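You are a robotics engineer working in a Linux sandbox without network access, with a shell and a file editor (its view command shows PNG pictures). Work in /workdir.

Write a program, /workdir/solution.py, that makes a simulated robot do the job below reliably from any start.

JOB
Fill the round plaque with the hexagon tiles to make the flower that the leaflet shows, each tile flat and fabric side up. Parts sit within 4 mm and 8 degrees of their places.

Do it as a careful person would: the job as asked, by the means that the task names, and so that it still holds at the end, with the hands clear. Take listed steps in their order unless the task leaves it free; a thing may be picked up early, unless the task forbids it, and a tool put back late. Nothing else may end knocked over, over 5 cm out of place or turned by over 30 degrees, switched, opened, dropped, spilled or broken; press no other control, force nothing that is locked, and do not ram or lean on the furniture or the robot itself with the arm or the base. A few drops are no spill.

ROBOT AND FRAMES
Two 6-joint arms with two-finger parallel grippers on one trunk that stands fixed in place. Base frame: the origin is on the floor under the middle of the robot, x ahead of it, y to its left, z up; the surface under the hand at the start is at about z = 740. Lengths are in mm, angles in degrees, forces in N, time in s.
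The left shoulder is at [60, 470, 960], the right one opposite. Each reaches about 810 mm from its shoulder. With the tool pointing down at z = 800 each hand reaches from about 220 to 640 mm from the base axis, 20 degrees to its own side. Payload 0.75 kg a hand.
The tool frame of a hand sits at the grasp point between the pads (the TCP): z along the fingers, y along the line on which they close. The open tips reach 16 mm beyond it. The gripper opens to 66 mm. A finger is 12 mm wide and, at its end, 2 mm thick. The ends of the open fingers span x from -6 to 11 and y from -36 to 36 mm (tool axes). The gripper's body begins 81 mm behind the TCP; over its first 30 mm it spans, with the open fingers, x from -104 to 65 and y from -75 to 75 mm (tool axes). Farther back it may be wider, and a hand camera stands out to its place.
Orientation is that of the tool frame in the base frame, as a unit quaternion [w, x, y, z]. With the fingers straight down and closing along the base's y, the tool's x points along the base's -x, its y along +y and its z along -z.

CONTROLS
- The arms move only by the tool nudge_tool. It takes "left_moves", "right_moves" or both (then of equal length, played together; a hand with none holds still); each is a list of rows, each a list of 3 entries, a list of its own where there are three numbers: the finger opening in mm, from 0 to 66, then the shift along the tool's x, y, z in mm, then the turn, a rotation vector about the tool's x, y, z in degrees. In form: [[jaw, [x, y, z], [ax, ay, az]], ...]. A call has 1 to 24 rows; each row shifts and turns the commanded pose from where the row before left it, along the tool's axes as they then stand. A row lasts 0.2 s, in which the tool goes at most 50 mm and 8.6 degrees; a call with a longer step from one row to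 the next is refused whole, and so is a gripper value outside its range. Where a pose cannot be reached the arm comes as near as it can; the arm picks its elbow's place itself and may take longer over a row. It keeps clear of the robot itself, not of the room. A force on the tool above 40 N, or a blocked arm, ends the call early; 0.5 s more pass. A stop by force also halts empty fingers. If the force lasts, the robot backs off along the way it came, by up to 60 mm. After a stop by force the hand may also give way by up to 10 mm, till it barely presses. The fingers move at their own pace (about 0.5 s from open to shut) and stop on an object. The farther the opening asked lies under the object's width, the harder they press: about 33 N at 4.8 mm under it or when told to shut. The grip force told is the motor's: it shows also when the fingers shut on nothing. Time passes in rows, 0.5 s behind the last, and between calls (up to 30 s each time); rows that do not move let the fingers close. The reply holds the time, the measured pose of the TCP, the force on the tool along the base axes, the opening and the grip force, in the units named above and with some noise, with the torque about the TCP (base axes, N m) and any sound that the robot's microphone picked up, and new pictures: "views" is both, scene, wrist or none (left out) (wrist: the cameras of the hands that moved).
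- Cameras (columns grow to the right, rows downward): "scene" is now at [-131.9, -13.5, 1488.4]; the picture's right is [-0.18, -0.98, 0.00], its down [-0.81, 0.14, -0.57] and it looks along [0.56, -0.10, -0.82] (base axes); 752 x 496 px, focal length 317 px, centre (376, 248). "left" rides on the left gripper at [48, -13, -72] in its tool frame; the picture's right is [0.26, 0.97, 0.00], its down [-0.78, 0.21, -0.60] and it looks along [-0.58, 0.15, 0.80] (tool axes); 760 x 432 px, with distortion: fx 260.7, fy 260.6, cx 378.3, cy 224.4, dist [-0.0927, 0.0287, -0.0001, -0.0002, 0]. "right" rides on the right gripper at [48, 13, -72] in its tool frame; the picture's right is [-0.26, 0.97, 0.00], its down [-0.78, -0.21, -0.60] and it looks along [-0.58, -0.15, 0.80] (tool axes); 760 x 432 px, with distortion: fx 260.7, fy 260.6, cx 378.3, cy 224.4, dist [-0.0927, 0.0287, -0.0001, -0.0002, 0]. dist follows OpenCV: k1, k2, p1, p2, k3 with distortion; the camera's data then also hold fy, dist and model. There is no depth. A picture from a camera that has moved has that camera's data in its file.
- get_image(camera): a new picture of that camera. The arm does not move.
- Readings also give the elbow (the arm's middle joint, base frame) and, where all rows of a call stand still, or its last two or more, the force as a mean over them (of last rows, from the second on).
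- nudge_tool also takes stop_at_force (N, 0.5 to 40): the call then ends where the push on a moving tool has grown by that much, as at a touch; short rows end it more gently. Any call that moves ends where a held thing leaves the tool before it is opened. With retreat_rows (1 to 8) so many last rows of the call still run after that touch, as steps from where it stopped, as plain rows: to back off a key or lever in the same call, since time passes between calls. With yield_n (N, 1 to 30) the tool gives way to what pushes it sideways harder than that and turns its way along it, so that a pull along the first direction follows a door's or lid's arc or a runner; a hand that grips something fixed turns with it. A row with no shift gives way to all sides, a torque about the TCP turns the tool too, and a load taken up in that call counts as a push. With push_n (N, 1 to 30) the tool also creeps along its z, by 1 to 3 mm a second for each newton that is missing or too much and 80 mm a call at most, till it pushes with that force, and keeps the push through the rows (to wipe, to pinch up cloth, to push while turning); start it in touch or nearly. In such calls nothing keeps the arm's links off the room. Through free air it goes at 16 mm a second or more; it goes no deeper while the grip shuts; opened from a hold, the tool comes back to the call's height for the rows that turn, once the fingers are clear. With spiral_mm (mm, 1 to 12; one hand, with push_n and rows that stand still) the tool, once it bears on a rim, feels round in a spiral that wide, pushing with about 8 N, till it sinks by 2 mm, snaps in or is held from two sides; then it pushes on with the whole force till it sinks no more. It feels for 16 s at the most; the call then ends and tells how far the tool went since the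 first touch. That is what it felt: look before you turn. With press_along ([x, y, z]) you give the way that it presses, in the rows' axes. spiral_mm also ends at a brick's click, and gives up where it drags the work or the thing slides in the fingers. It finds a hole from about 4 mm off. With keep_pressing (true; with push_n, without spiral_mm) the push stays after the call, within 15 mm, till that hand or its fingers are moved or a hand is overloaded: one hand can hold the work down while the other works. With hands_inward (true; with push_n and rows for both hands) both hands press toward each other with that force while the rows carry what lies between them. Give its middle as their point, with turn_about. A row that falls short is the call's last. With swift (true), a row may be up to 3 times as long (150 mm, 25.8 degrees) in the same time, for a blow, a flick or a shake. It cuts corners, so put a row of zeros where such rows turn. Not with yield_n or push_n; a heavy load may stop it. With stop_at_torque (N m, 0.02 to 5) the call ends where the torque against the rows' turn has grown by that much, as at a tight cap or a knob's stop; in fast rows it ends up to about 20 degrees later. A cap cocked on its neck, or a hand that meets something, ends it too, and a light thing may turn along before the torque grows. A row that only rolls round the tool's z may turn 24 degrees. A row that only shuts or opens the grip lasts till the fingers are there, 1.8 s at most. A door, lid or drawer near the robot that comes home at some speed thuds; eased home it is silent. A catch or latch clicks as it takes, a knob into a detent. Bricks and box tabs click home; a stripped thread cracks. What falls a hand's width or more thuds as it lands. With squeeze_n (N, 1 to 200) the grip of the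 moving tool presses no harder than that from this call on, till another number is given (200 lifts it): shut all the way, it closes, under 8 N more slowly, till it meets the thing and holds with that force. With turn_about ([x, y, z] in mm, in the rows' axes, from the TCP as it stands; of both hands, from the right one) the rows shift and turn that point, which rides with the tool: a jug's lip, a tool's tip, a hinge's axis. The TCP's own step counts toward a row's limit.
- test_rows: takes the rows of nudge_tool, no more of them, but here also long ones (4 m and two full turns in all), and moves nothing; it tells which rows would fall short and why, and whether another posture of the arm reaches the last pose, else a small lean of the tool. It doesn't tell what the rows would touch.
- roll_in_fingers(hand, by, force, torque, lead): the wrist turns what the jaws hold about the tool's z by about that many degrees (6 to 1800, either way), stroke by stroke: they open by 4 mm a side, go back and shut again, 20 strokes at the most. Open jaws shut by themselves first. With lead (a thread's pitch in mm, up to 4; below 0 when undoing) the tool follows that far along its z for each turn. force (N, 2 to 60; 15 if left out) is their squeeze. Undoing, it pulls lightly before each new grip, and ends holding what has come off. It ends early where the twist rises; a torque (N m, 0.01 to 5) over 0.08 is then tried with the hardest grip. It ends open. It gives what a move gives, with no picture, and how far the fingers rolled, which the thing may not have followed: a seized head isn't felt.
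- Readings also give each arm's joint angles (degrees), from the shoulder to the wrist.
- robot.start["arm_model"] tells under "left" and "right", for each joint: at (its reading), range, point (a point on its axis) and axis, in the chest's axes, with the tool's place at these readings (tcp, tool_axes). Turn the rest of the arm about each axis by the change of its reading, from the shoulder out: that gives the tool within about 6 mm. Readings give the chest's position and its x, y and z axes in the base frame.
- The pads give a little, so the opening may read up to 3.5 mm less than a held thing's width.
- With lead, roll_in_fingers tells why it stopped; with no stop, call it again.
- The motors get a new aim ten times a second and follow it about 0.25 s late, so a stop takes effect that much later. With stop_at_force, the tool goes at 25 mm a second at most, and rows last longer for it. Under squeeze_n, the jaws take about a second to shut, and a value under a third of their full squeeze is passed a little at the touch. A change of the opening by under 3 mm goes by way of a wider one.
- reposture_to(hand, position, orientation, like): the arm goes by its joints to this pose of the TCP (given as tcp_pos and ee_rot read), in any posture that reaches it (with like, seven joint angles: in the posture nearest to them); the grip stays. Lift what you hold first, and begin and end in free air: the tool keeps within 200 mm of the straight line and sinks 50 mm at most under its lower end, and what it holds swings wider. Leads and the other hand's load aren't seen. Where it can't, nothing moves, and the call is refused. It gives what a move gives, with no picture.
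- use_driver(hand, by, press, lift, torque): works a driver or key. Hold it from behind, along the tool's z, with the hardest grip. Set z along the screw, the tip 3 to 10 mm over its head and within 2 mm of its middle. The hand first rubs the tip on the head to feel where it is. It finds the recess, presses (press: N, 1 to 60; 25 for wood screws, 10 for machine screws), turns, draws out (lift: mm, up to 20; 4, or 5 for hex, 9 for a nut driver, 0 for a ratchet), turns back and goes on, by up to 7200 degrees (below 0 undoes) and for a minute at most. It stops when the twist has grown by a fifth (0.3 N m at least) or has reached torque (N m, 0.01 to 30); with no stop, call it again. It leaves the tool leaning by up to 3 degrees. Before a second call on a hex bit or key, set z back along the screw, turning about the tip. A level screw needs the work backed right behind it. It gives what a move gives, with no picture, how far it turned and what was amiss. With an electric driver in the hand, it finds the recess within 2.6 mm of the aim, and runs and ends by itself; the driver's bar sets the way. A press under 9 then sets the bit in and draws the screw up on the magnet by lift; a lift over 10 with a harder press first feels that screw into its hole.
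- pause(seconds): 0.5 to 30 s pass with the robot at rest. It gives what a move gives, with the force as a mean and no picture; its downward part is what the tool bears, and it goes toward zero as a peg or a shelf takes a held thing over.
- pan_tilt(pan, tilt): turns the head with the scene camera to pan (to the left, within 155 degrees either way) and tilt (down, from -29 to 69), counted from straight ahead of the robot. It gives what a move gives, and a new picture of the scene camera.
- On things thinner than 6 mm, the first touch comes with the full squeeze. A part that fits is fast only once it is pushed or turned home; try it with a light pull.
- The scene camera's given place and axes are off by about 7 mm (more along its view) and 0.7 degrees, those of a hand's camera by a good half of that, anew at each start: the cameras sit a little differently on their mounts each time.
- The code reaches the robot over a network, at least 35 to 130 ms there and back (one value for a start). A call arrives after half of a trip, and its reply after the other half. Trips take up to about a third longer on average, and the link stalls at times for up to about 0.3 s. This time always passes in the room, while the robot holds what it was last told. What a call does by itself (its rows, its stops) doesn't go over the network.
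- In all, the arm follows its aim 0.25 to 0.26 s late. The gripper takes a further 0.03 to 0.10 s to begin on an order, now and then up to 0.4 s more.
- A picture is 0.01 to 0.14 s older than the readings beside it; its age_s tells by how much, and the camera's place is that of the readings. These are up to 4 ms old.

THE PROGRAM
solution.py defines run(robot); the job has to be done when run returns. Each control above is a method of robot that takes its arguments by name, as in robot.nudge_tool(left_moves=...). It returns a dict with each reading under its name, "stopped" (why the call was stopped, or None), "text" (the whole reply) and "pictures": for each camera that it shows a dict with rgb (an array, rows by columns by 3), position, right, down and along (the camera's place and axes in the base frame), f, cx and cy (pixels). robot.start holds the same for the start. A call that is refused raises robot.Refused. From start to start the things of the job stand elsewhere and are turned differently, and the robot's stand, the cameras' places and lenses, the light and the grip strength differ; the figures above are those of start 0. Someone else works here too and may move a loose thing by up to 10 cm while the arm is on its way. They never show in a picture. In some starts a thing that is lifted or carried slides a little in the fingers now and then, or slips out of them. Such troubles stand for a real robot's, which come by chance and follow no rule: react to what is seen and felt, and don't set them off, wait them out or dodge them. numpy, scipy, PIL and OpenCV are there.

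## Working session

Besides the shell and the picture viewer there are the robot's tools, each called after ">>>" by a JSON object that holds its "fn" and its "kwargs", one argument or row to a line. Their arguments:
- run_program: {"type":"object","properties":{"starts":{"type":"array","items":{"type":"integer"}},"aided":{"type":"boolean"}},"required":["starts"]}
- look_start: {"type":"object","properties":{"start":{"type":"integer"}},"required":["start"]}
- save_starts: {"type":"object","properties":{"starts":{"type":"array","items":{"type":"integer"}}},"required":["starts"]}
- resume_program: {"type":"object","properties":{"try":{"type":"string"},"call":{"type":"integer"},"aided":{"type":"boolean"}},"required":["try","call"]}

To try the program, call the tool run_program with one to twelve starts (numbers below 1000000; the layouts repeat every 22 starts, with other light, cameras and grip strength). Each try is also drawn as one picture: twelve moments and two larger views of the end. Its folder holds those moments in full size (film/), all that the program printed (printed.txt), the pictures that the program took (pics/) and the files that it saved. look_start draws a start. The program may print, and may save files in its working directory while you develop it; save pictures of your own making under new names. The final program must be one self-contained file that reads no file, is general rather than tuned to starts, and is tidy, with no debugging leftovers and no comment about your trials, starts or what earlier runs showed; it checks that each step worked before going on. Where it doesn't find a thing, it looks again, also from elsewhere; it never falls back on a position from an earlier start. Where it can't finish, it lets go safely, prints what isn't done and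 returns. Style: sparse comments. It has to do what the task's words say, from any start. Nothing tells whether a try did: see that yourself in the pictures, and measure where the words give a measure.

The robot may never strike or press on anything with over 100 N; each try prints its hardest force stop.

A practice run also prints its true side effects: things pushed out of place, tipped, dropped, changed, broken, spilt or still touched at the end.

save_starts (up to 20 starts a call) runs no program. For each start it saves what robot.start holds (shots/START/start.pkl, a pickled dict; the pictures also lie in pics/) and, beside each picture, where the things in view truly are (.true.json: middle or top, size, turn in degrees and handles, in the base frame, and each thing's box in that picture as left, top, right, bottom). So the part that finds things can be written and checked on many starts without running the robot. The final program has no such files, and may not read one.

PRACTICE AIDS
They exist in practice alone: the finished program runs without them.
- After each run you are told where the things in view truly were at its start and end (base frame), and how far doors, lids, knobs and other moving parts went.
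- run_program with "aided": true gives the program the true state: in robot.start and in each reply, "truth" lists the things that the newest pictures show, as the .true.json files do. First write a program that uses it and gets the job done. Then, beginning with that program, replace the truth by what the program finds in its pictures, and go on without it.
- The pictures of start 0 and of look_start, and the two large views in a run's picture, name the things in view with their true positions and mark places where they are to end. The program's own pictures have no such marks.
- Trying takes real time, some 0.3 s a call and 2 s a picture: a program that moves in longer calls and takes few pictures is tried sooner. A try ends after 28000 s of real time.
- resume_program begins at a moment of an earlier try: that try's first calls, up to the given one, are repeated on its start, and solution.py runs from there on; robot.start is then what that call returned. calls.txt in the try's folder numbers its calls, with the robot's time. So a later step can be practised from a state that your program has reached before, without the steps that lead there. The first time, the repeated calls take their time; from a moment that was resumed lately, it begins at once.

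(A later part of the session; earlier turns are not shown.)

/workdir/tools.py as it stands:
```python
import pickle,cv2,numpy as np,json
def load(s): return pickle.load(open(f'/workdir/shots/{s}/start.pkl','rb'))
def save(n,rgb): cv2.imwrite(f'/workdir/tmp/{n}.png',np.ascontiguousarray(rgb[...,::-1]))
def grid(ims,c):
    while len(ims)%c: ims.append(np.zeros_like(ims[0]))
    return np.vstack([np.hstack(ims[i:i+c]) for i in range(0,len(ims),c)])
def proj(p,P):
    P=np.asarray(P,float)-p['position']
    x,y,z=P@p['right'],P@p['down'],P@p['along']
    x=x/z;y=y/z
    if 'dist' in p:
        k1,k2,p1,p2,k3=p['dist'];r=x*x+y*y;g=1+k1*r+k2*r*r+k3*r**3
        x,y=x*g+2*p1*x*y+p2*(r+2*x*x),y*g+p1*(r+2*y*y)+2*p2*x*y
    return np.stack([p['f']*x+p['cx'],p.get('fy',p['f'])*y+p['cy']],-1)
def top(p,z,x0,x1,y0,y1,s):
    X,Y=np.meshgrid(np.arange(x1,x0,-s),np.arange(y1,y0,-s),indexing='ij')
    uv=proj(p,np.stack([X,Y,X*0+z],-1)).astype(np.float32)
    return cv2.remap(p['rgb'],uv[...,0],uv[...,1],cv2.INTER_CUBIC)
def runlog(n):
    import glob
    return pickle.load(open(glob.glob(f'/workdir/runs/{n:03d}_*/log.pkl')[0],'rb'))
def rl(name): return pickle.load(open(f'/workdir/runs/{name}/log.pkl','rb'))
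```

```bash
cd /workdir; tail -16 runs/006*/dbg.txt | awk '{$1=$1};1' | sed 's/ q .*F/ F/'; python3 -c "
from tools import *
L=rl('006_start0')
save('a',grid([L[i][2]['pictures']['right']['rgb'] for i in [5,-3]]+[cv2.resize(L[i][2]['pictures']['scene']['rgb'][130:274,230:483],(760,432)) for i in (4,-1)],2))"
```

```text
5 11.9 cmd [ 445. -198. 788.] err [-2.2 -0.1 -3.7] [ 0.48 -0.65 0.04] F [-0.1, -0.3, 0.9] 20.1 0.0 None
6 13.3 cmd [ 447.87 -193.9 788. ] err [-4.47 -3.6 -5.7 ] [ 0.57 -0.99 0.28] F [-3.2, -2.6, 2.1] 20.1 0.1 None
7 14.7 cmd [ 450.74 -189.8 788. ] err [-4.44 -4.3 -6.7 ] [ 0.53 -1.14 0.27] F [-3.1, -2.3, 2.1] 20.1 0.1 None
8 16.1 cmd [ 453.61 -185.7 788. ] err [-4.71 -3.9 -6.7 ] [ 0.57 -1.12 0.12] F [-2.8, -1.8, 2.5] 20.1 0.1 None
9 17.4 cmd [ 456.48 -181.6 788. ] err [-5.18 -5.1 -5.9 ] [ 0.48 -1.04 0.25] F [-3.4, -1.3, 2.5] 20.1 0.1 None
10 18.8 cmd [ 459.35 -177.5 788. ] err [-5.25 -3.9 -6.4 ] [ 0.48 -1.04 0.25] F [-2.8, -2.1, 2.3] 20.1 0.0 None
11 20.2 cmd [ 462.22 -173.4 788. ] err [-4.92 -4.7 -6.1 ] [ 0.38 -1.09 0.22] F [-3.0, -2.7, 2.1] 20.1 0.1 None
12 21.6 cmd [ 465.09 -169.3 788. ] err [-5.69 -6.6 -8.2 ] [ 0.34 -1.46 0.53] F [-3.9, -2.8, 1.1] 20.1 0.1 None
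13 23.0 cmd [ 467.96 -165.2 788. ] err [ -5.96 -9.4 -10.5 ] [ 0.27 -1.7 0.78] F [-7.0, -6.4, 2.2] 20.0 0.0 None
14 24.4 cmd [ 470.83 -161.1 788. ] err [ -4.93 -11.4 -10.2 ] [ 0.22 -1.72 0.93] F [-7.9, -7.0, 3.3] 20.0 0.0 None
15 25.8 cmd [ 473.7 -157. 788. ] err [ -4.7 -12.2 -10.9] [ 0.03 -1.68 1.03] F [-7.1, -6.9, 2.8] 20.1 0.0 None
16 27.2 cmd [ 476.57 -152.9 788. ] err [ -4.97 -12.8 -10.8 ] [ 0.08 -1.78 1.04] F [-6.5, -6.5, 1.3] 20.1 0.1 None
17 28.6 cmd [ 479.44 -148.8 788. ] err [ -4.24 -11.9 -10.2 ] [ 0.08 -1.78 1.04] F [-7.8, -6.9, 2.1] 20.1 0.2 None
18 30.0 cmd [ 482.31 -144.7 788. ] err [ -4.71 -12.8 -10.9 ] [ 0.08 -1.78 1.04] F [-7.7, -6.2, 3.2] 20.1 0.0 None
19 32.0 cmd [ 445. -198. 805.] err [ -4.9 -2.7 -13.2] [ 0.73 -1.73 0.17] F [4.1, 2.2, -3.4] 20.1 0.0 None
20 33.0 cmd [ 445. -198. 860.] err [ -5.6 -3.9 -17.2] [ 0.8 -2.02 0.47] F [-0.4, 0.2, -3.0] 20.1 0.0 None
```

View /workdir/tmp/a.png

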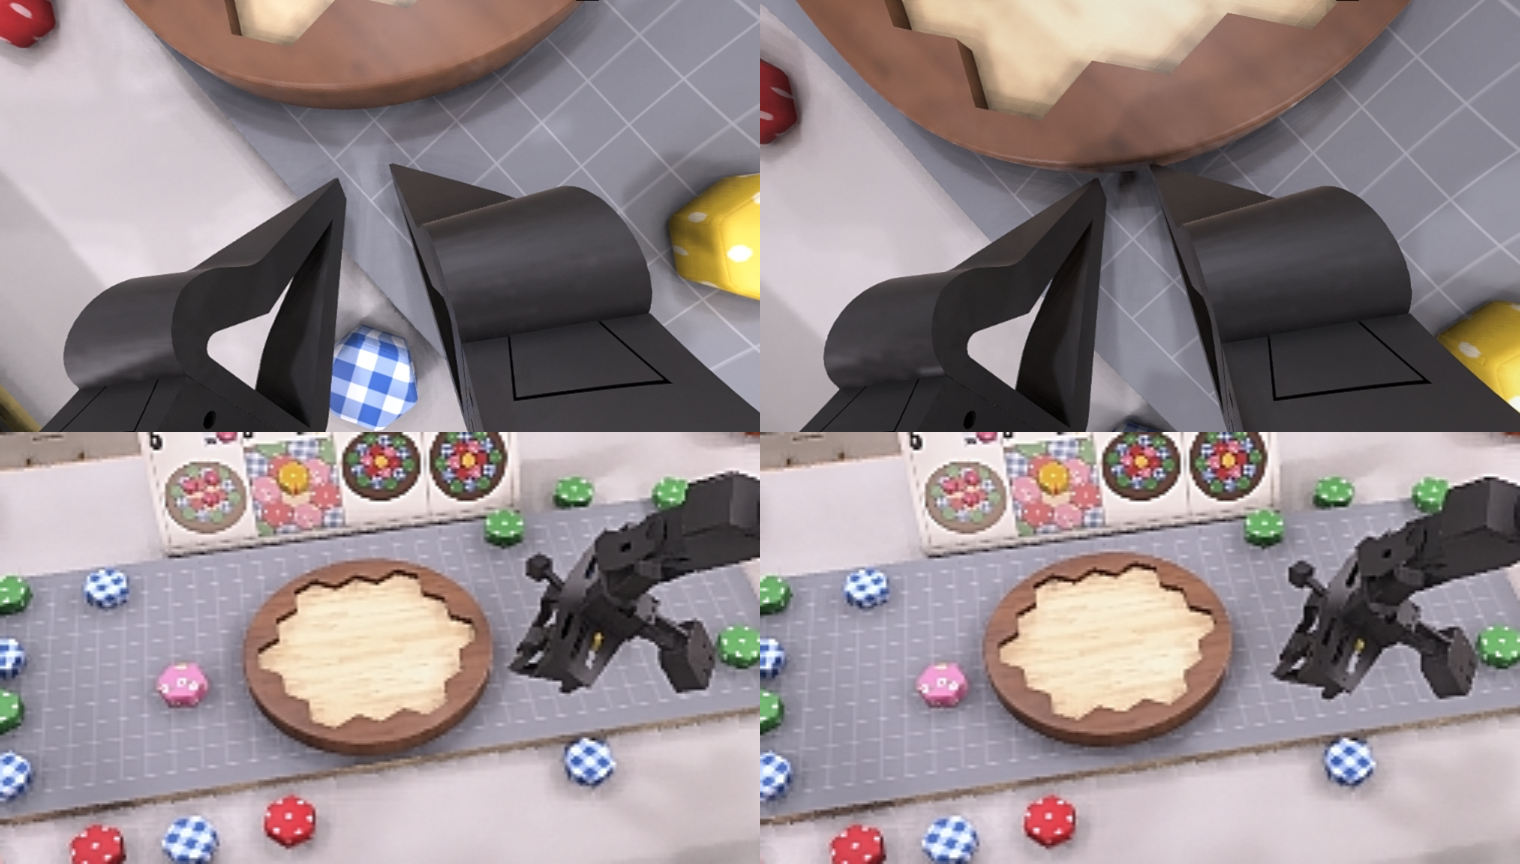

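```bash
cd /workdir; ls; ls runs src tmp | head -100; cat tools.py; cat src/base.py; cat src/kin.py
```

```text
an1.py
an2.py
an3.py
an4.py
an5.py
an6.py
an7.py
pics
runs
shots
solution.py
src
start0
tmp
tools.py
runs:
002_start1
003_start0
004_start11
004_start2
004_start7
004_start8
005_start0
006_start0

src:
base.py
ex1.py
ex2.py
ex3.py
ex4.py
kin.py

tmp:
a.png
b.png
fr.npy
g0.png
g1.png
g2.png
g3.png
g4.png
l.png
mount.npy
import pickle,cv2,numpy as np,json
def load(s): return pickle.load(open(f'/workdir/shots/{s}/start.pkl','rb'))
def save(n,rgb): cv2.imwrite(f'/workdir/tmp/{n}.png',np.ascontiguousarray(rgb[...,::-1]))
def grid(ims,c):
    while len(ims)%c: ims.append(np.zeros_like(ims[0]))
    return np.vstack([np.hstack(ims[i:i+c]) for i in range(0,len(ims),c)])
def proj(p,P):
    P=np.asarray(P,float)-p['position']
    x,y,z=P@p['right'],P@p['down'],P@p['along']
    x=x/z;y=y/z
    if 'dist' in p:
        k1,k2,p1,p2,k3=p['dist'];r=x*x+y*y;g=1+k1*r+k2*r*r+k3*r**3
        x,y=x*g+2*p1*x*y+p2*(r+2*x*x),y*g+p1*(r+2*y*y)+2*p2*x*y
    return np.stack([p['f']*x+p['cx'],p.get('fy',p['f'])*y+p['cy']],-1)
def top(p,z,x0,x1,y0,y1,s):
    X,Y=np.meshgrid(np.arange(x1,x0,-s),np.arange(y1,y0,-s),indexing='ij')
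    uv=proj(p,np.stack([X,Y,X*0+z],-1)).astype(np.float32)
    return cv2.remap(p['rgb'],uv[...,0],uv[...,1],cv2.INTER_CUBIC)
def runlog(n):
    import glob
    return pickle.load(open(glob.glob(f'/workdir/runs/{n:03d}_*/log.pkl')[0],'rb'))
def rl(name): return pickle.load(open(f'/workdir/runs/{name}/log.pkl','rb'))
import pickle, numpy as np, cv2
from scipy.spatial.transform import Rotation as Rot
np.set_printoptions(precision=2,suppress=True,linewidth=200)
def rot(q): return Rot.from_quat([q[1],q[2],q[3],q[0]]).as_matrix()
def quat(R):
    q=Rot.from_matrix(R).as_quat(); return [float(q[3]),float(q[0]),float(q[1]),float(q[2])]
def attitude(head,lean):
    h,l=np.radians([head,lean])
    z=np.array([np.sin(l)*np.cos(h),np.sin(l)*np.sin(h),-np.cos(l)])
    x=np.array([np.cos(l)*np.cos(h),np.cos(l)*np.sin(h),np.sin(l)])
    return np.column_stack([x,np.cross(z,x),z])
class Log:
    def __init__(s,robot):
        s.r=robot; s.start=robot.start; s.Refused=robot.Refused; s.log=[('start',{},robot.start,'')]; s.tag=''
    def __getattr__(s,n):
        def f(**k):
            r=getattr(s.r,n)(**k); s.log.append((n,k,r,s.tag)); return r
        return f
    def dump(s): pickle.dump(s.log,open('log.pkl','wb'))
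class Arm:
    def __init__(s,robot,side):
        s.robot,s.side=robot,side; s.take(robot.start); s.cp,s.cR=s.p.copy(),s.R.copy(); s.jaw=66
    def take(s,r):
        s.r=r; s.p=np.array(r[s.side+'_tcp_pos']); s.R=rot(r[s.side+'_ee_rot']); s.q=np.array(r[s.side+'_joint angles'])
    def show(s,t=''):
        r=s.r
        print(file=open('dbg.txt','a'),*(len(s.robot.log)-1,t,r['time_s'],'cmd',s.cp,'err',s.p-s.cp,np.degrees(Rot.from_matrix(s.cR.T@s.R).as_rotvec()),'q',s.q[[0,1,3,4,5,6]],'F',r[s.side+'_wrist_force'],r[s.side+'_gripper_width'],r[s.side+'_gripper_force'],r['stopped']))
    def repost(s,p,R):
        s.take(s.robot.reposture_to(hand=s.side,position=[float(v) for v in p],orientation=quat(R))); s.cp,s.cR=np.array(p,float),R; s.show('repost')
    def go(s,p=None,R=None,jaw=None,step=40,hold=0,**k):
        p=s.cp if p is None else np.array(p,float); R=s.cR if R is None else R
        if jaw is not None: s.jaw=jaw
        rv=Rot.from_matrix(s.cR.T@R).as_rotvec()
        n=int(max(1,np.ceil(np.linalg.norm(p-s.cp)/step),np.ceil(np.degrees(np.linalg.norm(rv))/8)))
        rows=[];c=s.cR
        for i in range(n):
            rows.append([s.jaw,(c.T@(p-s.cp)/n).tolist(),np.degrees(rv/n).tolist()]); c=c@Rot.from_rotvec(rv/n).as_matrix()
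        rows+=[[s.jaw,[0,0,0],[0,0,0]]]*hold
        s.take(s.robot.nudge_tool(**{s.side+'_moves':rows},**k)); s.cp,s.cR=p,R; s.show(); return s.r
UPPER, FORE, HAND = np.array([59.55, 0.0, 300.0]), 300.0, 199.75
def Rz(a):
    c,s=np.cos(a),np.sin(a); return np.array([[c,-s,0],[s,c,0],[0,0,1.]])
def Ry(a):
    c,s=np.cos(a),np.sin(a); return np.array([[c,0,s],[0,1,0],[-s,0,c]])
def shoulder(side): return np.array([60.,470. if side=='left' else -470.,960.])
def fk(side,q):
    A=Rz(q[0])@Ry(q[1]); B=A@Ry(q[2]); R=B@Rz(q[3])@Ry(q[4])@Rz(q[5])
    return shoulder(side)+A@UPPER+B[:,2]*FORE+R[:,2]*HAND,R
def ik(side,p,R):
    w=p-R[:,2]*HAND-shoulder(side); a=np.linalg.norm(UPPER); off=np.arctan2(UPPER[0],UPPER[2])
    q1=np.arctan2(w[1],w[0]); c=(w@w-a*a-FORE**2)/(2*a*FORE)
    if abs(c)>1: return None
    b=np.arccos(c); q2=np.arctan2(np.hypot(w[0],w[1]),w[2])-np.arctan2(FORE*np.sin(b),a+FORE*c)-off; q3=b+off
    M=(Rz(q1)@Ry(q2+q3)).T@R
    return np.array([q1,q2,q3,np.arctan2(M[1,2],M[0,2]),np.arccos(np.clip(M[2,2],-1,1)),np.arctan2(M[2,1],-M[2,0])])
def readq(r,side):
    return np.radians(np.array(r[side+'_joint angles'])[[0,1,3,4,5,6]])*([-1,1,1,-1,1,-1] if side=='left' else 1)
def jac(side,q):
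    A=Rz(q[0])@Ry(q[1]); B=A@Ry(q[2]); C=B@Rz(q[3]); D=C@Ry(q[4])
    s=shoulder(side); e=s+A@UPPER; w=e+B[:,2]*FORE; p=w+D[:,2]*HAND
    ax=np.array([[0,0,1.],A[:,1],A[:,1],B[:,2],C[:,1],D[:,2]])
    return np.vstack([np.cross(ax,p-np.array([s,s,e,w,w,w])).T,ax.T])
def fuse(r,side):
    q=readq(r,side); p,R=fk(side,q); J=jac(side,q)
    e=np.r_[np.array(r[side+'_tcp_pos'])-p,Rot.from_matrix(rot(r[side+'_ee_rot'])@R.T).as_rotvec()]
    w=np.r_[[1/0.12]*3,[1/np.radians(.1)]*3]
    A=np.vstack([J*w[:,None],np.eye(6)/np.radians(.04)])
    return q+np.linalg.lstsq(A,np.r_[e*w,np.zeros(6)],rcond=None)[0],e
```

```bash
cd /workdir; cat src/ex4.py; cat an3.py; cat an4.py; cat an5.py
```

```text
def run(robot):
    robot=Log(robot)
    try: main(robot)
    finally: robot.dump()
def main(robot):
    L,a=Arm(robot,'left'),Arm(robot,'right')
    L.go([300,600,1050]); a.go([380,-350,1000]); a.repost([400,-220,1000],attitude(55,35)); a.go([445,-198,860],jaw=20,hold=3,views='both')
    a.go([445,-198,788],step=15,hold=3,views='both')
    for i in range(13):
        a.go(a.cp+[2.87,4.1,0],step=3,hold=2,views='wrist')
        if a.r['right_wrist_force'][1]<-22: break
    a.go([445,-198,805],step=10);a.go(a.cp+[0,0,55],views='both')
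from tools import *
from scipy.optimize import least_squares
from scipy.ndimage import map_coordinates, gaussian_filter
exec(open('src/base.py').read()); exec(open('src/kin.py').read())
def U(a): a=np.radians(a); return np.stack([np.cos(a),np.sin(a),0*a],-1)
ax=[(i,j) for i in range(-2,3) for j in range(-2,3) if abs(i+j)<=2]
C=np.array([i*U(30)+j*U(90) for i,j in ax])
W=[(c,U(a)) for c in C for a in range(30,390,60) if np.linalg.norm(C-c-U(a),axis=1).min()>.5]
def model(g):
    pitch,m,dep,drop=g
    P=[];N=[];K=[]
    for c,n in W:
        t=np.array([-n[1],n[0],0])
        for s in (-8,-4,0,4,8):
            for k,z in ((1,0),(2,-dep)):
                P.append(c*pitch+n*m+t*s+[0,0,z]);N.append(n);K.append(k)
    for a in range(0,360,3): P.append(128*U(a)-[0,0,drop]);N.append(U(a));K.append(0)
    return np.array(P),np.array(N),np.array(K)
def place(x,P,o): return (P@Rot.from_rotvec(x[3:6]/100).as_matrix().T)+x[:3]
def match(p,x,g,rng):
    P,N,K=model(g); Q=place(x,P,0); uv=proj(p,Q); T=np.cross(N,[0,0,1]); t=proj(p,place(x,P+T,0))-uv; n=np.c_[t[:,1],-t[:,0]]; n/=np.linalg.norm(n,axis=1)[:,None]
    n*=np.sign(((proj(p,place(x,P+N,0))-uv)*n).sum(1))[:,None]
    face=((p['position']-Q)*N).sum(1)/(p['position'][2]-x[2])
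    s=np.arange(-rng-2,rng+2.01,.25); S=uv[:,None]+n[:,None]*s[None,:,None]
    im=gaussian_filter(p['rgb'].astype(float),(.6,.6,0))
    v=np.stack([map_coordinates(im[...,c],[S[...,1],S[...,0]],order=1) for c in range(3)],-1)
    d=v[:,8:]-v[:,:-8]; s=s[4:-4]
    sc=np.where((K==0)[:,None],d[...,2],np.where(((K==1)&(face<0))[:,None],d[...,0],-d[...,1]))
    j=sc.argmax(1); ok=(sc.max(1)>12)&(S.min((1,2))>2)&(S[...,0].max(1)<757)&(S[...,1].max(1)<429)&((K==0)|((K==1)&((face>.05)|(face<-.25)))|((K==2)&(face<-.25)))
    fing=((v.max(2)<95)&(v[...,0]-v[...,2]<.22*v.max(2))).any(1)
    ok&=~fing
    return ok,(uv+n*s[j][:,None])[ok],n[ok]
def res(p,x,g,M):
    ok,uv,n=M; return ((proj(p,place(x,model(g)[0][ok],0))-uv)*n).sum(1)
if __name__=='__main__':
  g=np.array([45,22.7,12,1.5])
  for name,c in (('003_start0',(542,-50)),('004_start2',(560,52)),('004_start7',(535,-3)),('004_start8',(542,-50)),('004_start11',(548,-46))):
    L=rl(name); pics=[];X=[]
    for i,l in enumerate(L[1:]):
      for side in ('left','right'):
        p=l[2]['pictures'].get(side)
        if p is None or np.hypot(*(p['position'][:2]-c))>110 or l[2][side+'_gripper_width']<60: continue
        x=np.array([*c,775,0,0,0.])
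        for rng in (30,25,15,8,4,2):
            M=match(p,x,g,rng); P=model(g)[0][M[0]]
            x=least_squares(lambda x:((proj(p,place(x,P,0))-M[1])*M[2]).sum(1),x,loss='cauchy',f_scale=rng/4).x
        r=res(p,x,g,M)
        R=Rot.from_rotvec(x[3:]/100).as_matrix(); tcp=np.array(l[2][side+'_tcp_pos'])
        print(name,i+1,side,tcp,'true-read tcp',R.T@(tcp-x[:3])+[*c,775]-tcp,'rot',-np.degrees(x[3:]/100),len(r),np.median(abs(r)).round(2))
        if np.median(abs(r))<.8: pics.append(p);X.append(x)
    for it in range(2):
        Ms=[match(p,x,g,2) for p,x in zip(pics,X)]
        def f(v):
            P=model([*v[:3],1.5])[0]
            return np.concatenate([((proj(p,place(v[3+6*i:9+6*i],P[M[0]],0))-M[1])*M[2]).sum(1) for i,(p,M) in enumerate(zip(pics,Ms))])
        o=least_squares(f,np.r_[g[:3],np.ravel(X)],loss='cauchy',f_scale=.5); g[:3]=o.x[:3]; X=o.x[3:].reshape(-1,6)
    print(g,np.median(abs(o.fun)))
from an3 import *
def toolcam(side,p):
    s=1 if side=='right' else -1
    r=np.array([-.2557*s,.9667,0]);a=np.array([-.5767,-.1527*s,.8025]);r/=np.linalg.norm(r);a-=r*(a@r);a/=np.linalg.norm(a)
    return dict(p,position=np.array([48.4,12.8*s,-72.4]),right=r,along=a,down=np.cross(a,r))
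import functools
def fmodel(g,w): return fm(tuple(g),w)
@functools.lru_cache(1000)
def fm(g,w):
    xh,xl,th,ty,tx,bx,by,y0=g;w=w+2*y0;P=[];T=[];K=[]
    for s in (-1,1):
        for u in (.25,.4,.55,.7,.85): P.append([xh+(xl-xh)*u,s*w/2,16]);T.append([-s,0,0])
        for d in range(3,27,3):
            P.append([xh+tx*d,s*(w/2+th+ty*d),16-d]);T.append(-s*np.array([tx,s*ty,-1]))
            P.append([xl+bx*d,s*(w/2+by*d),16-d]);T.append(s*np.array([bx,s*by,-1]))
    return np.array(P),np.array(T)
def cam(p,x):
    R=Rot.from_rotvec(x[3:]/100).as_matrix()
    return dict(p,position=p['position']+x[:3],right=R@p['right'],down=R@p['down'],along=R@p['along'])
def fmatch(p,g,w,rng):
    P,T=fmodel(g,w);uv=proj(p,P);t=proj(p,P+T)-uv;n=np.c_[t[:,1],-t[:,0]];n/=np.linalg.norm(n,axis=1)[:,None];n=-n
    s=np.arange(-rng-2,rng+2.01,.25); S=uv[:,None]+n[:,None]*s[None,:,None]
    v=map_coordinates(gaussian_filter(p['rgb'].astype(float).mean(2),.6),[S[...,1],S[...,0]],order=1)
    d=v[:,8:]-v[:,:-8];return uv+n*s[4:-4][d.argmax(1)][:,None],n
if __name__!='__main__': raise SystemExit
g=np.array([9.8,-.3,1.,.4,.2,-.19,0.03,0]);D=[];X=[]
for name in ('003_start0','004_start2','004_start7','004_start8','004_start11'):
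    L=rl(name)
    for side in ('left','right'):
        d=[(toolcam(side,l[2]['pictures'][side]),l[2][side+'_gripper_width']) for l in L[1:] if side in l[2]['pictures'] and len(l[1].get(side+'_moves',[]))==4 and not np.any(l[1][side+'_moves'][0][1]) and l[2][side+'_gripper_width']>30]
        if d: D.append(d)
n0=len(D)
for s in range(20):
    if s in (0,2,7,8,11): continue
    r=load(s)
    for side in ('left','right'): D.append([(toolcam(side,r['pictures'][side]),r[side+'_gripper_width'])])
X=np.zeros((len(D),6))
for rng in (25,15,8,4,3,2):
    M=[[fmatch(cam(p,x),g,w,rng) for p,w in d] for d,x in zip(D,X)]
    def f(v):
        X=v[8:].reshape(-1,6)
        r=np.concatenate([((proj(cam(p,x),fmodel(v[:8],w)[0])-m[0])*m[1]).sum(1) for d,x,ms in zip(D,X,M) for (p,w),m in zip(d,ms)])
        c=rng/5; return np.r_[np.sign(r)*c*np.sqrt(np.log1p((r/c)**2)),(X/[2.5,2.5,2.5,.5,.5,.5]).ravel()*1.0]
    o=least_squares(f,np.r_[g,X.ravel()],max_nfev=8);g=o.x[:8];X=o.x[8:].reshape(-1,6);print(np.round(g,3).tolist(),np.median(abs(o.fun)))
print(X[:n0]);print(X.mean(0),X.std(0),abs(X).max(0));np.save('tmp/mount.npy',X[:n0])
ims=[]
for d,x in list(zip(D,X))[:16]:
    p,w=d[0];im=cv2.resize(p['rgb'][110:290,220:540],None,fx=1.5,fy=1.5,interpolation=cv2.INTER_CUBIC)
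    for u in proj(cam(p,x),fmodel(g,w)[0]): cv2.circle(im,tuple(np.int32((u-[220,110]+.5)*1.5)),1,(0,255,0),-1)
    ims.append(im)
save('a',grid(ims,4))
from an3 import *
s=open('an4.py').read(); exec(s[s.index('def toolcam'):s.index("if __name__")])
MT=np.load('tmp/mount.npy'); g=np.array([45,22.36,7.9,1.5]); k=1
def campose(p,side,q,mount,d):
    t=cam(toolcam(side,p),mount); P,R=fk(side,q+np.radians(d))
    return dict(p,position=P+R@t['position'],right=R@t['right'],down=R@t['down'],along=R@t['along'])
for name,c in (('004_start2',(560,52)),('004_start7',(535,-3)),('004_start8',(542,-50)),('004_start11',(548,-46))):
    L=rl(name); obs=[]
    for si,side in enumerate(('left','right')):
      mount=MT[k];k+=1
      for i,l in enumerate(L[1:]):
        p=l[2]['pictures'].get(side)
        if p is None or np.hypot(*(p['position'][:2]-c))>200 or l[2][side+'_gripper_width']<60: continue
        x=np.array([*c,775,0,0,0.])
        for rng in (30,25,15,8,4,2):
            M=match(p,x,g,rng); P=model(g)[0][M[0]]
            x=least_squares(lambda x:((proj(p,place(x,P,0))-M[1])*M[2]).sum(1),x,loss='cauchy',f_scale=rng/4).x
        r=res(p,x,g,M)
        if len(r)>100 and np.median(abs(r))<.4: obs.append((si,side,p,fuse(l[2],side)[0],mount,M,P))
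    def f(v,split=False):
        x=np.r_[v[:2],775,0,0,v[2]]
        r=[((proj(campose(p,side,q,mount,v[3+6*si:9+6*si]),place(x,P,0))-M[1])*M[2]).sum(1) for si,side,p,q,mount,M,P in obs]
        return r if split else np.r_[np.concatenate(r)*.2,v[3:]/np.tile([1,1,1,3,3,3],2)*.5]
    o=least_squares(f,np.r_[c,np.zeros(13)])
    print(name,o.x[:3],o.x[3:9],o.x[9:],[(ob[1][0],np.median(abs(r)).round(2).item()) for ob,r in zip(obs,f(o.x,True))])
```

View /workdir/start0/pics/000_scene.png

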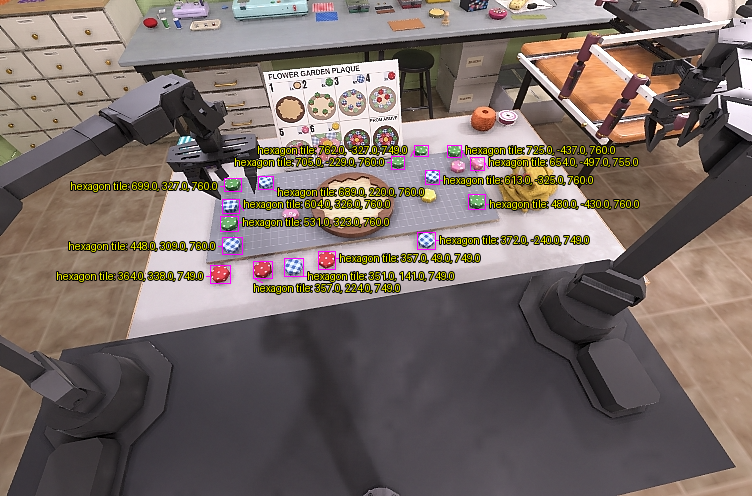

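```bash
cd /workdir; cat > v1.py <<'E'
from tools import *
L=rl('004_start2')
for i,l in enumerate(L): print(i,l[0],list(l[2]['pictures'].keys()),l[2]['left_tcp_pos'],l[2]['right_tcp_pos'],l[2]['left_gripper_width'],l[2]['right_gripper_width'])
L=rl('003_start0')
for i,l in enumerate(L): print(i,l[0],list(l[2]['pictures'].keys()),l[2]['left_tcp_pos'],l[2]['right_tcp_pos'],l[2]['left_gripper_width'],l[2]['right_gripper_width'])
E
python3 v1.py | grep -v "\[\] " ; ls shots/0 shots/0/pics; python3 -c "
import json;d=json.load(open('/workdir/shots/0/pics/000_scene.true.json'));print(json.dumps(d)[:1500])"
```

```text
0 start ['scene', 'right', 'left'] [368.9, 265.0, 1043.2] [338.0, -99.5, 1030.8] 66.0 66.0
5 pan_tilt ['scene'] [418.7, 479.9, 1047.4] [419.1, -479.6, 1047.9] 66.0 66.0
11 nudge_tool ['left'] [379.6, 300.1, 900.1] [418.6, -479.6, 1046.4] 66.0 66.0
16 nudge_tool ['left'] [369.6, 99.3, 877.3] [418.4, -479.7, 1045.8] 66.0 66.0
21 nudge_tool ['left'] [458.4, 80.4, 876.9] [418.5, -479.7, 1045.4] 66.0 66.0
26 nudge_tool ['left'] [517.6, 59.6, 855.6] [418.5, -479.8, 1045.2] 66.0 66.0
31 nudge_tool ['left'] [557.0, 20.3, 872.5] [418.5, -479.8, 1045.0] 66.0 66.0
36 nudge_tool ['left'] [588.3, 129.9, 855.1] [418.5, -479.8, 1044.9] 66.0 66.0
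41 nudge_tool ['left'] [656.7, 299.3, 872.4] [418.4, -479.8, 1044.8] 66.0 66.0
46 nudge_tool ['left'] [549.7, 347.8, 877.1] [418.4, -479.8, 1044.7] 66.0 66.0
48 nudge_tool ['left'] [475.3, 63.4, 851.4] [418.4, -479.8, 1044.7] 66.0 66.0
49 nudge_tool ['left'] [475.4, 62.9, 851.7] [418.4, -479.8, 1044.7] 44.0 66.0
50 nudge_tool ['left'] [476.2, 64.2, 850.9] [418.4, -479.8, 1044.7] 20.0 66.0
51 nudge_tool ['left'] [476.2, 63.4, 851.4] [418.4, -479.8, 1044.7] 6.1 66.0
57 nudge_tool ['right'] [417.3, 480.7, 1039.5] [380.0, -301.8, 898.2] 65.7 66.0
62 nudge_tool ['right'] [417.5, 480.7, 1041.2] [370.0, -102.1, 877.7] 65.7 66.0
67 nudge_tool ['right'] [417.7, 480.8, 1042.4] [460.5, -82.5, 875.7] 65.7 66.0
72 nudge_tool ['right'] [417.9, 480.8, 1042.9] [521.1, -60.5, 855.4] 65.7 66.0
77 nudge_tool ['right'] [417.8, 481.0, 1043.4] [558.8, -23.8, 870.3] 65.7 66.0
82 nudge_tool ['right'] [417.8, 481.0, 1043.7] [589.8, -133.4, 853.5] 65.7 66.0
87 nudge_tool ['right'] [417.9, 480.9, 1043.9] [658.6, -303.8, 872.8] 65.7 66.0
92 nudge_tool ['right'] [417.8, 480.9, 1044.1] [548.5, -352.1, 876.8] 65.7 66.0
94 nudge_tool ['right'] [417.8, 480.9, 1044.2] [475.2, -62.9, 849.1] 65.7 66.0
95 nudge_tool ['right'] [417.8, 480.9, 1044.2] [475.2, -62.5, 849.1] 65.7 44.2
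96 nudge_tool ['right'] [417.8, 480.9, 1044.3] [476.1, -63.0, 849.2] 65.7 20.1
97 nudge_tool ['right'] [417.8, 480.9, 1044.3] [476.2, -63.1, 849.0] 65.7 6.1
0 start ['scene', 'right', 'left'] [367.3, 198.4, 1042.8] [325.2, -717.6, 1055.6] 66.1 66.0
2 pan_tilt ['scene'] [300.3, 599.5, 1046.0] [325.4, -717.4, 1055.6] 66.1 66.0
9 nudge_tool ['scene', 'right'] [301.0, 599.9, 1047.0] [516.9, -93.1, 940.0] 66.1 66.0
10 nudge_tool ['scene', 'right'] [301.1, 599.9, 1047.1] [535.4, -76.2, 870.9] 66.1 66.0
11 nudge_tool ['scene', 'right'] [301.1, 599.9, 1047.1] [538.8, -72.6, 826.3] 66.1 66.0
12 nudge_tool ['right'] [301.2, 600.0, 1047.2] [538.2, -72.3, 823.7] 66.1 43.8
13 nudge_tool ['right'] [301.3, 600.0, 1047.3] [538.1, -72.4, 823.4] 66.1 20.1
14 nudge_tool ['right'] [301.3, 600.0, 1047.3] [537.8, -72.4, 823.0] 66.1 0.0
15 nudge_tool ['right'] [301.3, 600.1, 1047.2] [537.6, -72.3, 822.7] 66.1 66.2
52 nudge_tool ['right'] [301.6, 600.3, 1047.2] [536.9, -292.2, 883.5] 66.1 66.2
53 nudge_tool ['right'] [301.6, 600.3, 1047.2] [545.3, -288.7, 815.7] 66.1 66.2
54 nudge_tool ['right'] [301.6, 600.3, 1047.2] [475.8, -430.2, 807.4] 66.1 66.2
55 nudge_tool ['right'] [301.6, 600.3, 1047.2] [367.3, -240.9, 801.7] 66.1 66.2
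shots/0:
pics
start.pkl

shots/0/pics:
000_left.json
000_left.png
000_left.true.json
000_right.json
000_right.png
000_right.true.json
000_scene.json
000_scene.png
000_scene.true.json
{"time_s": 0.0, "things": [{"name": "hexagon tile", "centre": [531.0, 323.0, 760.0], "size": [44.0, 51.0, 18.0], "yaw": -34.0, "tilt": 0, "foot_top_z": [751.0, 769.0], "box": [220, 216, 238, 231]}, {"name": "hexagon tile", "centre": [725.0, -437.0, 760.0], "size": [44.0, 51.0, 18.0], "yaw": -144.0, "tilt": 0, "foot_top_z": [751.0, 769.0], "box": [447, 145, 461, 157]}, {"name": "hexagon tile", "centre": [699.0, 327.0, 760.0], "size": [44.0, 51.0, 18.0], "yaw": -169.0, "tilt": 0, "foot_top_z": [751.0, 769.0], "box": [224, 178, 241, 191]}, {"name": "hexagon tile", "centre": [762.0, -327.0, 749.0], "size": [44.0, 51.0, 18.0], "yaw": -54.0, "tilt": 0, "foot_top_z": [740.0, 758.0], "box": [414, 145, 428, 156]}, {"name": "hexagon tile", "centre": [705.0, -229.0, 760.0], "size": [44.0, 51.0, 18.0], "yaw": 77.0, "tilt": 0, "foot_top_z": [751.0, 769.0], "box": [391, 156, 404, 169]}, {"name": "hexagon tile", "centre": [480.0, -430.0, 760.0], "size": [44.0, 51.0, 18.0], "yaw": 83.0, "tilt": 0, "foot_top_z": [751.0, 769.0], "box": [468, 194, 485, 209]}, {"name": "hexagon tile", "centre": [689.0, 220.0, 760.0], "size": [44.0, 51.0, 18.0], "yaw": 25.0, "tilt": 0, "foot_top_z": [751.0, 769.0], "box": [258, 176, 273, 189]}, {"name": "hexagon tile", "centre": [448.0, 309.0, 760.0], "size": [44.0, 51.0, 18.0], "yaw": -41.0, "tilt": 0, "foot_top_z": [751.0, 769.0], "box": [222, 237, 242, 254]}, {"name": "hexagon tile", "centre": [604.0, 326.0, 760.0], "size": [44.0, 51.0, 18.0], "yaw": 178.0, "tTraceback (most recent call last):
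  File "/workdir/v1.py", line 5, in <module>
    for i,l in enumerate(L): print(i,l[0],list(l[2]['pictures'].keys()),l[2]['left_tcp_pos'],l[2]['right_tcp_pos'],l[2]['left_gripper_width'],l[2]['right_gripper_width'])
                                                                        ~~~~^^^^^^^^^^^^^^^^
KeyError: 'left_tcp_pos'
```

```bash
cd /workdir; cat > v1.py <<'E'
from tools import *
L=rl('004_start2');M=rl('003_start0')
save('a',grid([L[31][2]['pictures']['left']['rgb'],L[41][2]['pictures']['left']['rgb'],L[46][2]['pictures']['left']['rgb'],L[87][2]['pictures']['right']['rgb'],M[53][2]['pictures']['right']['rgb'],M[55][2]['pictures']['right']['rgb']],2))
E
python3 v1.py
```

```text
(no output)
```

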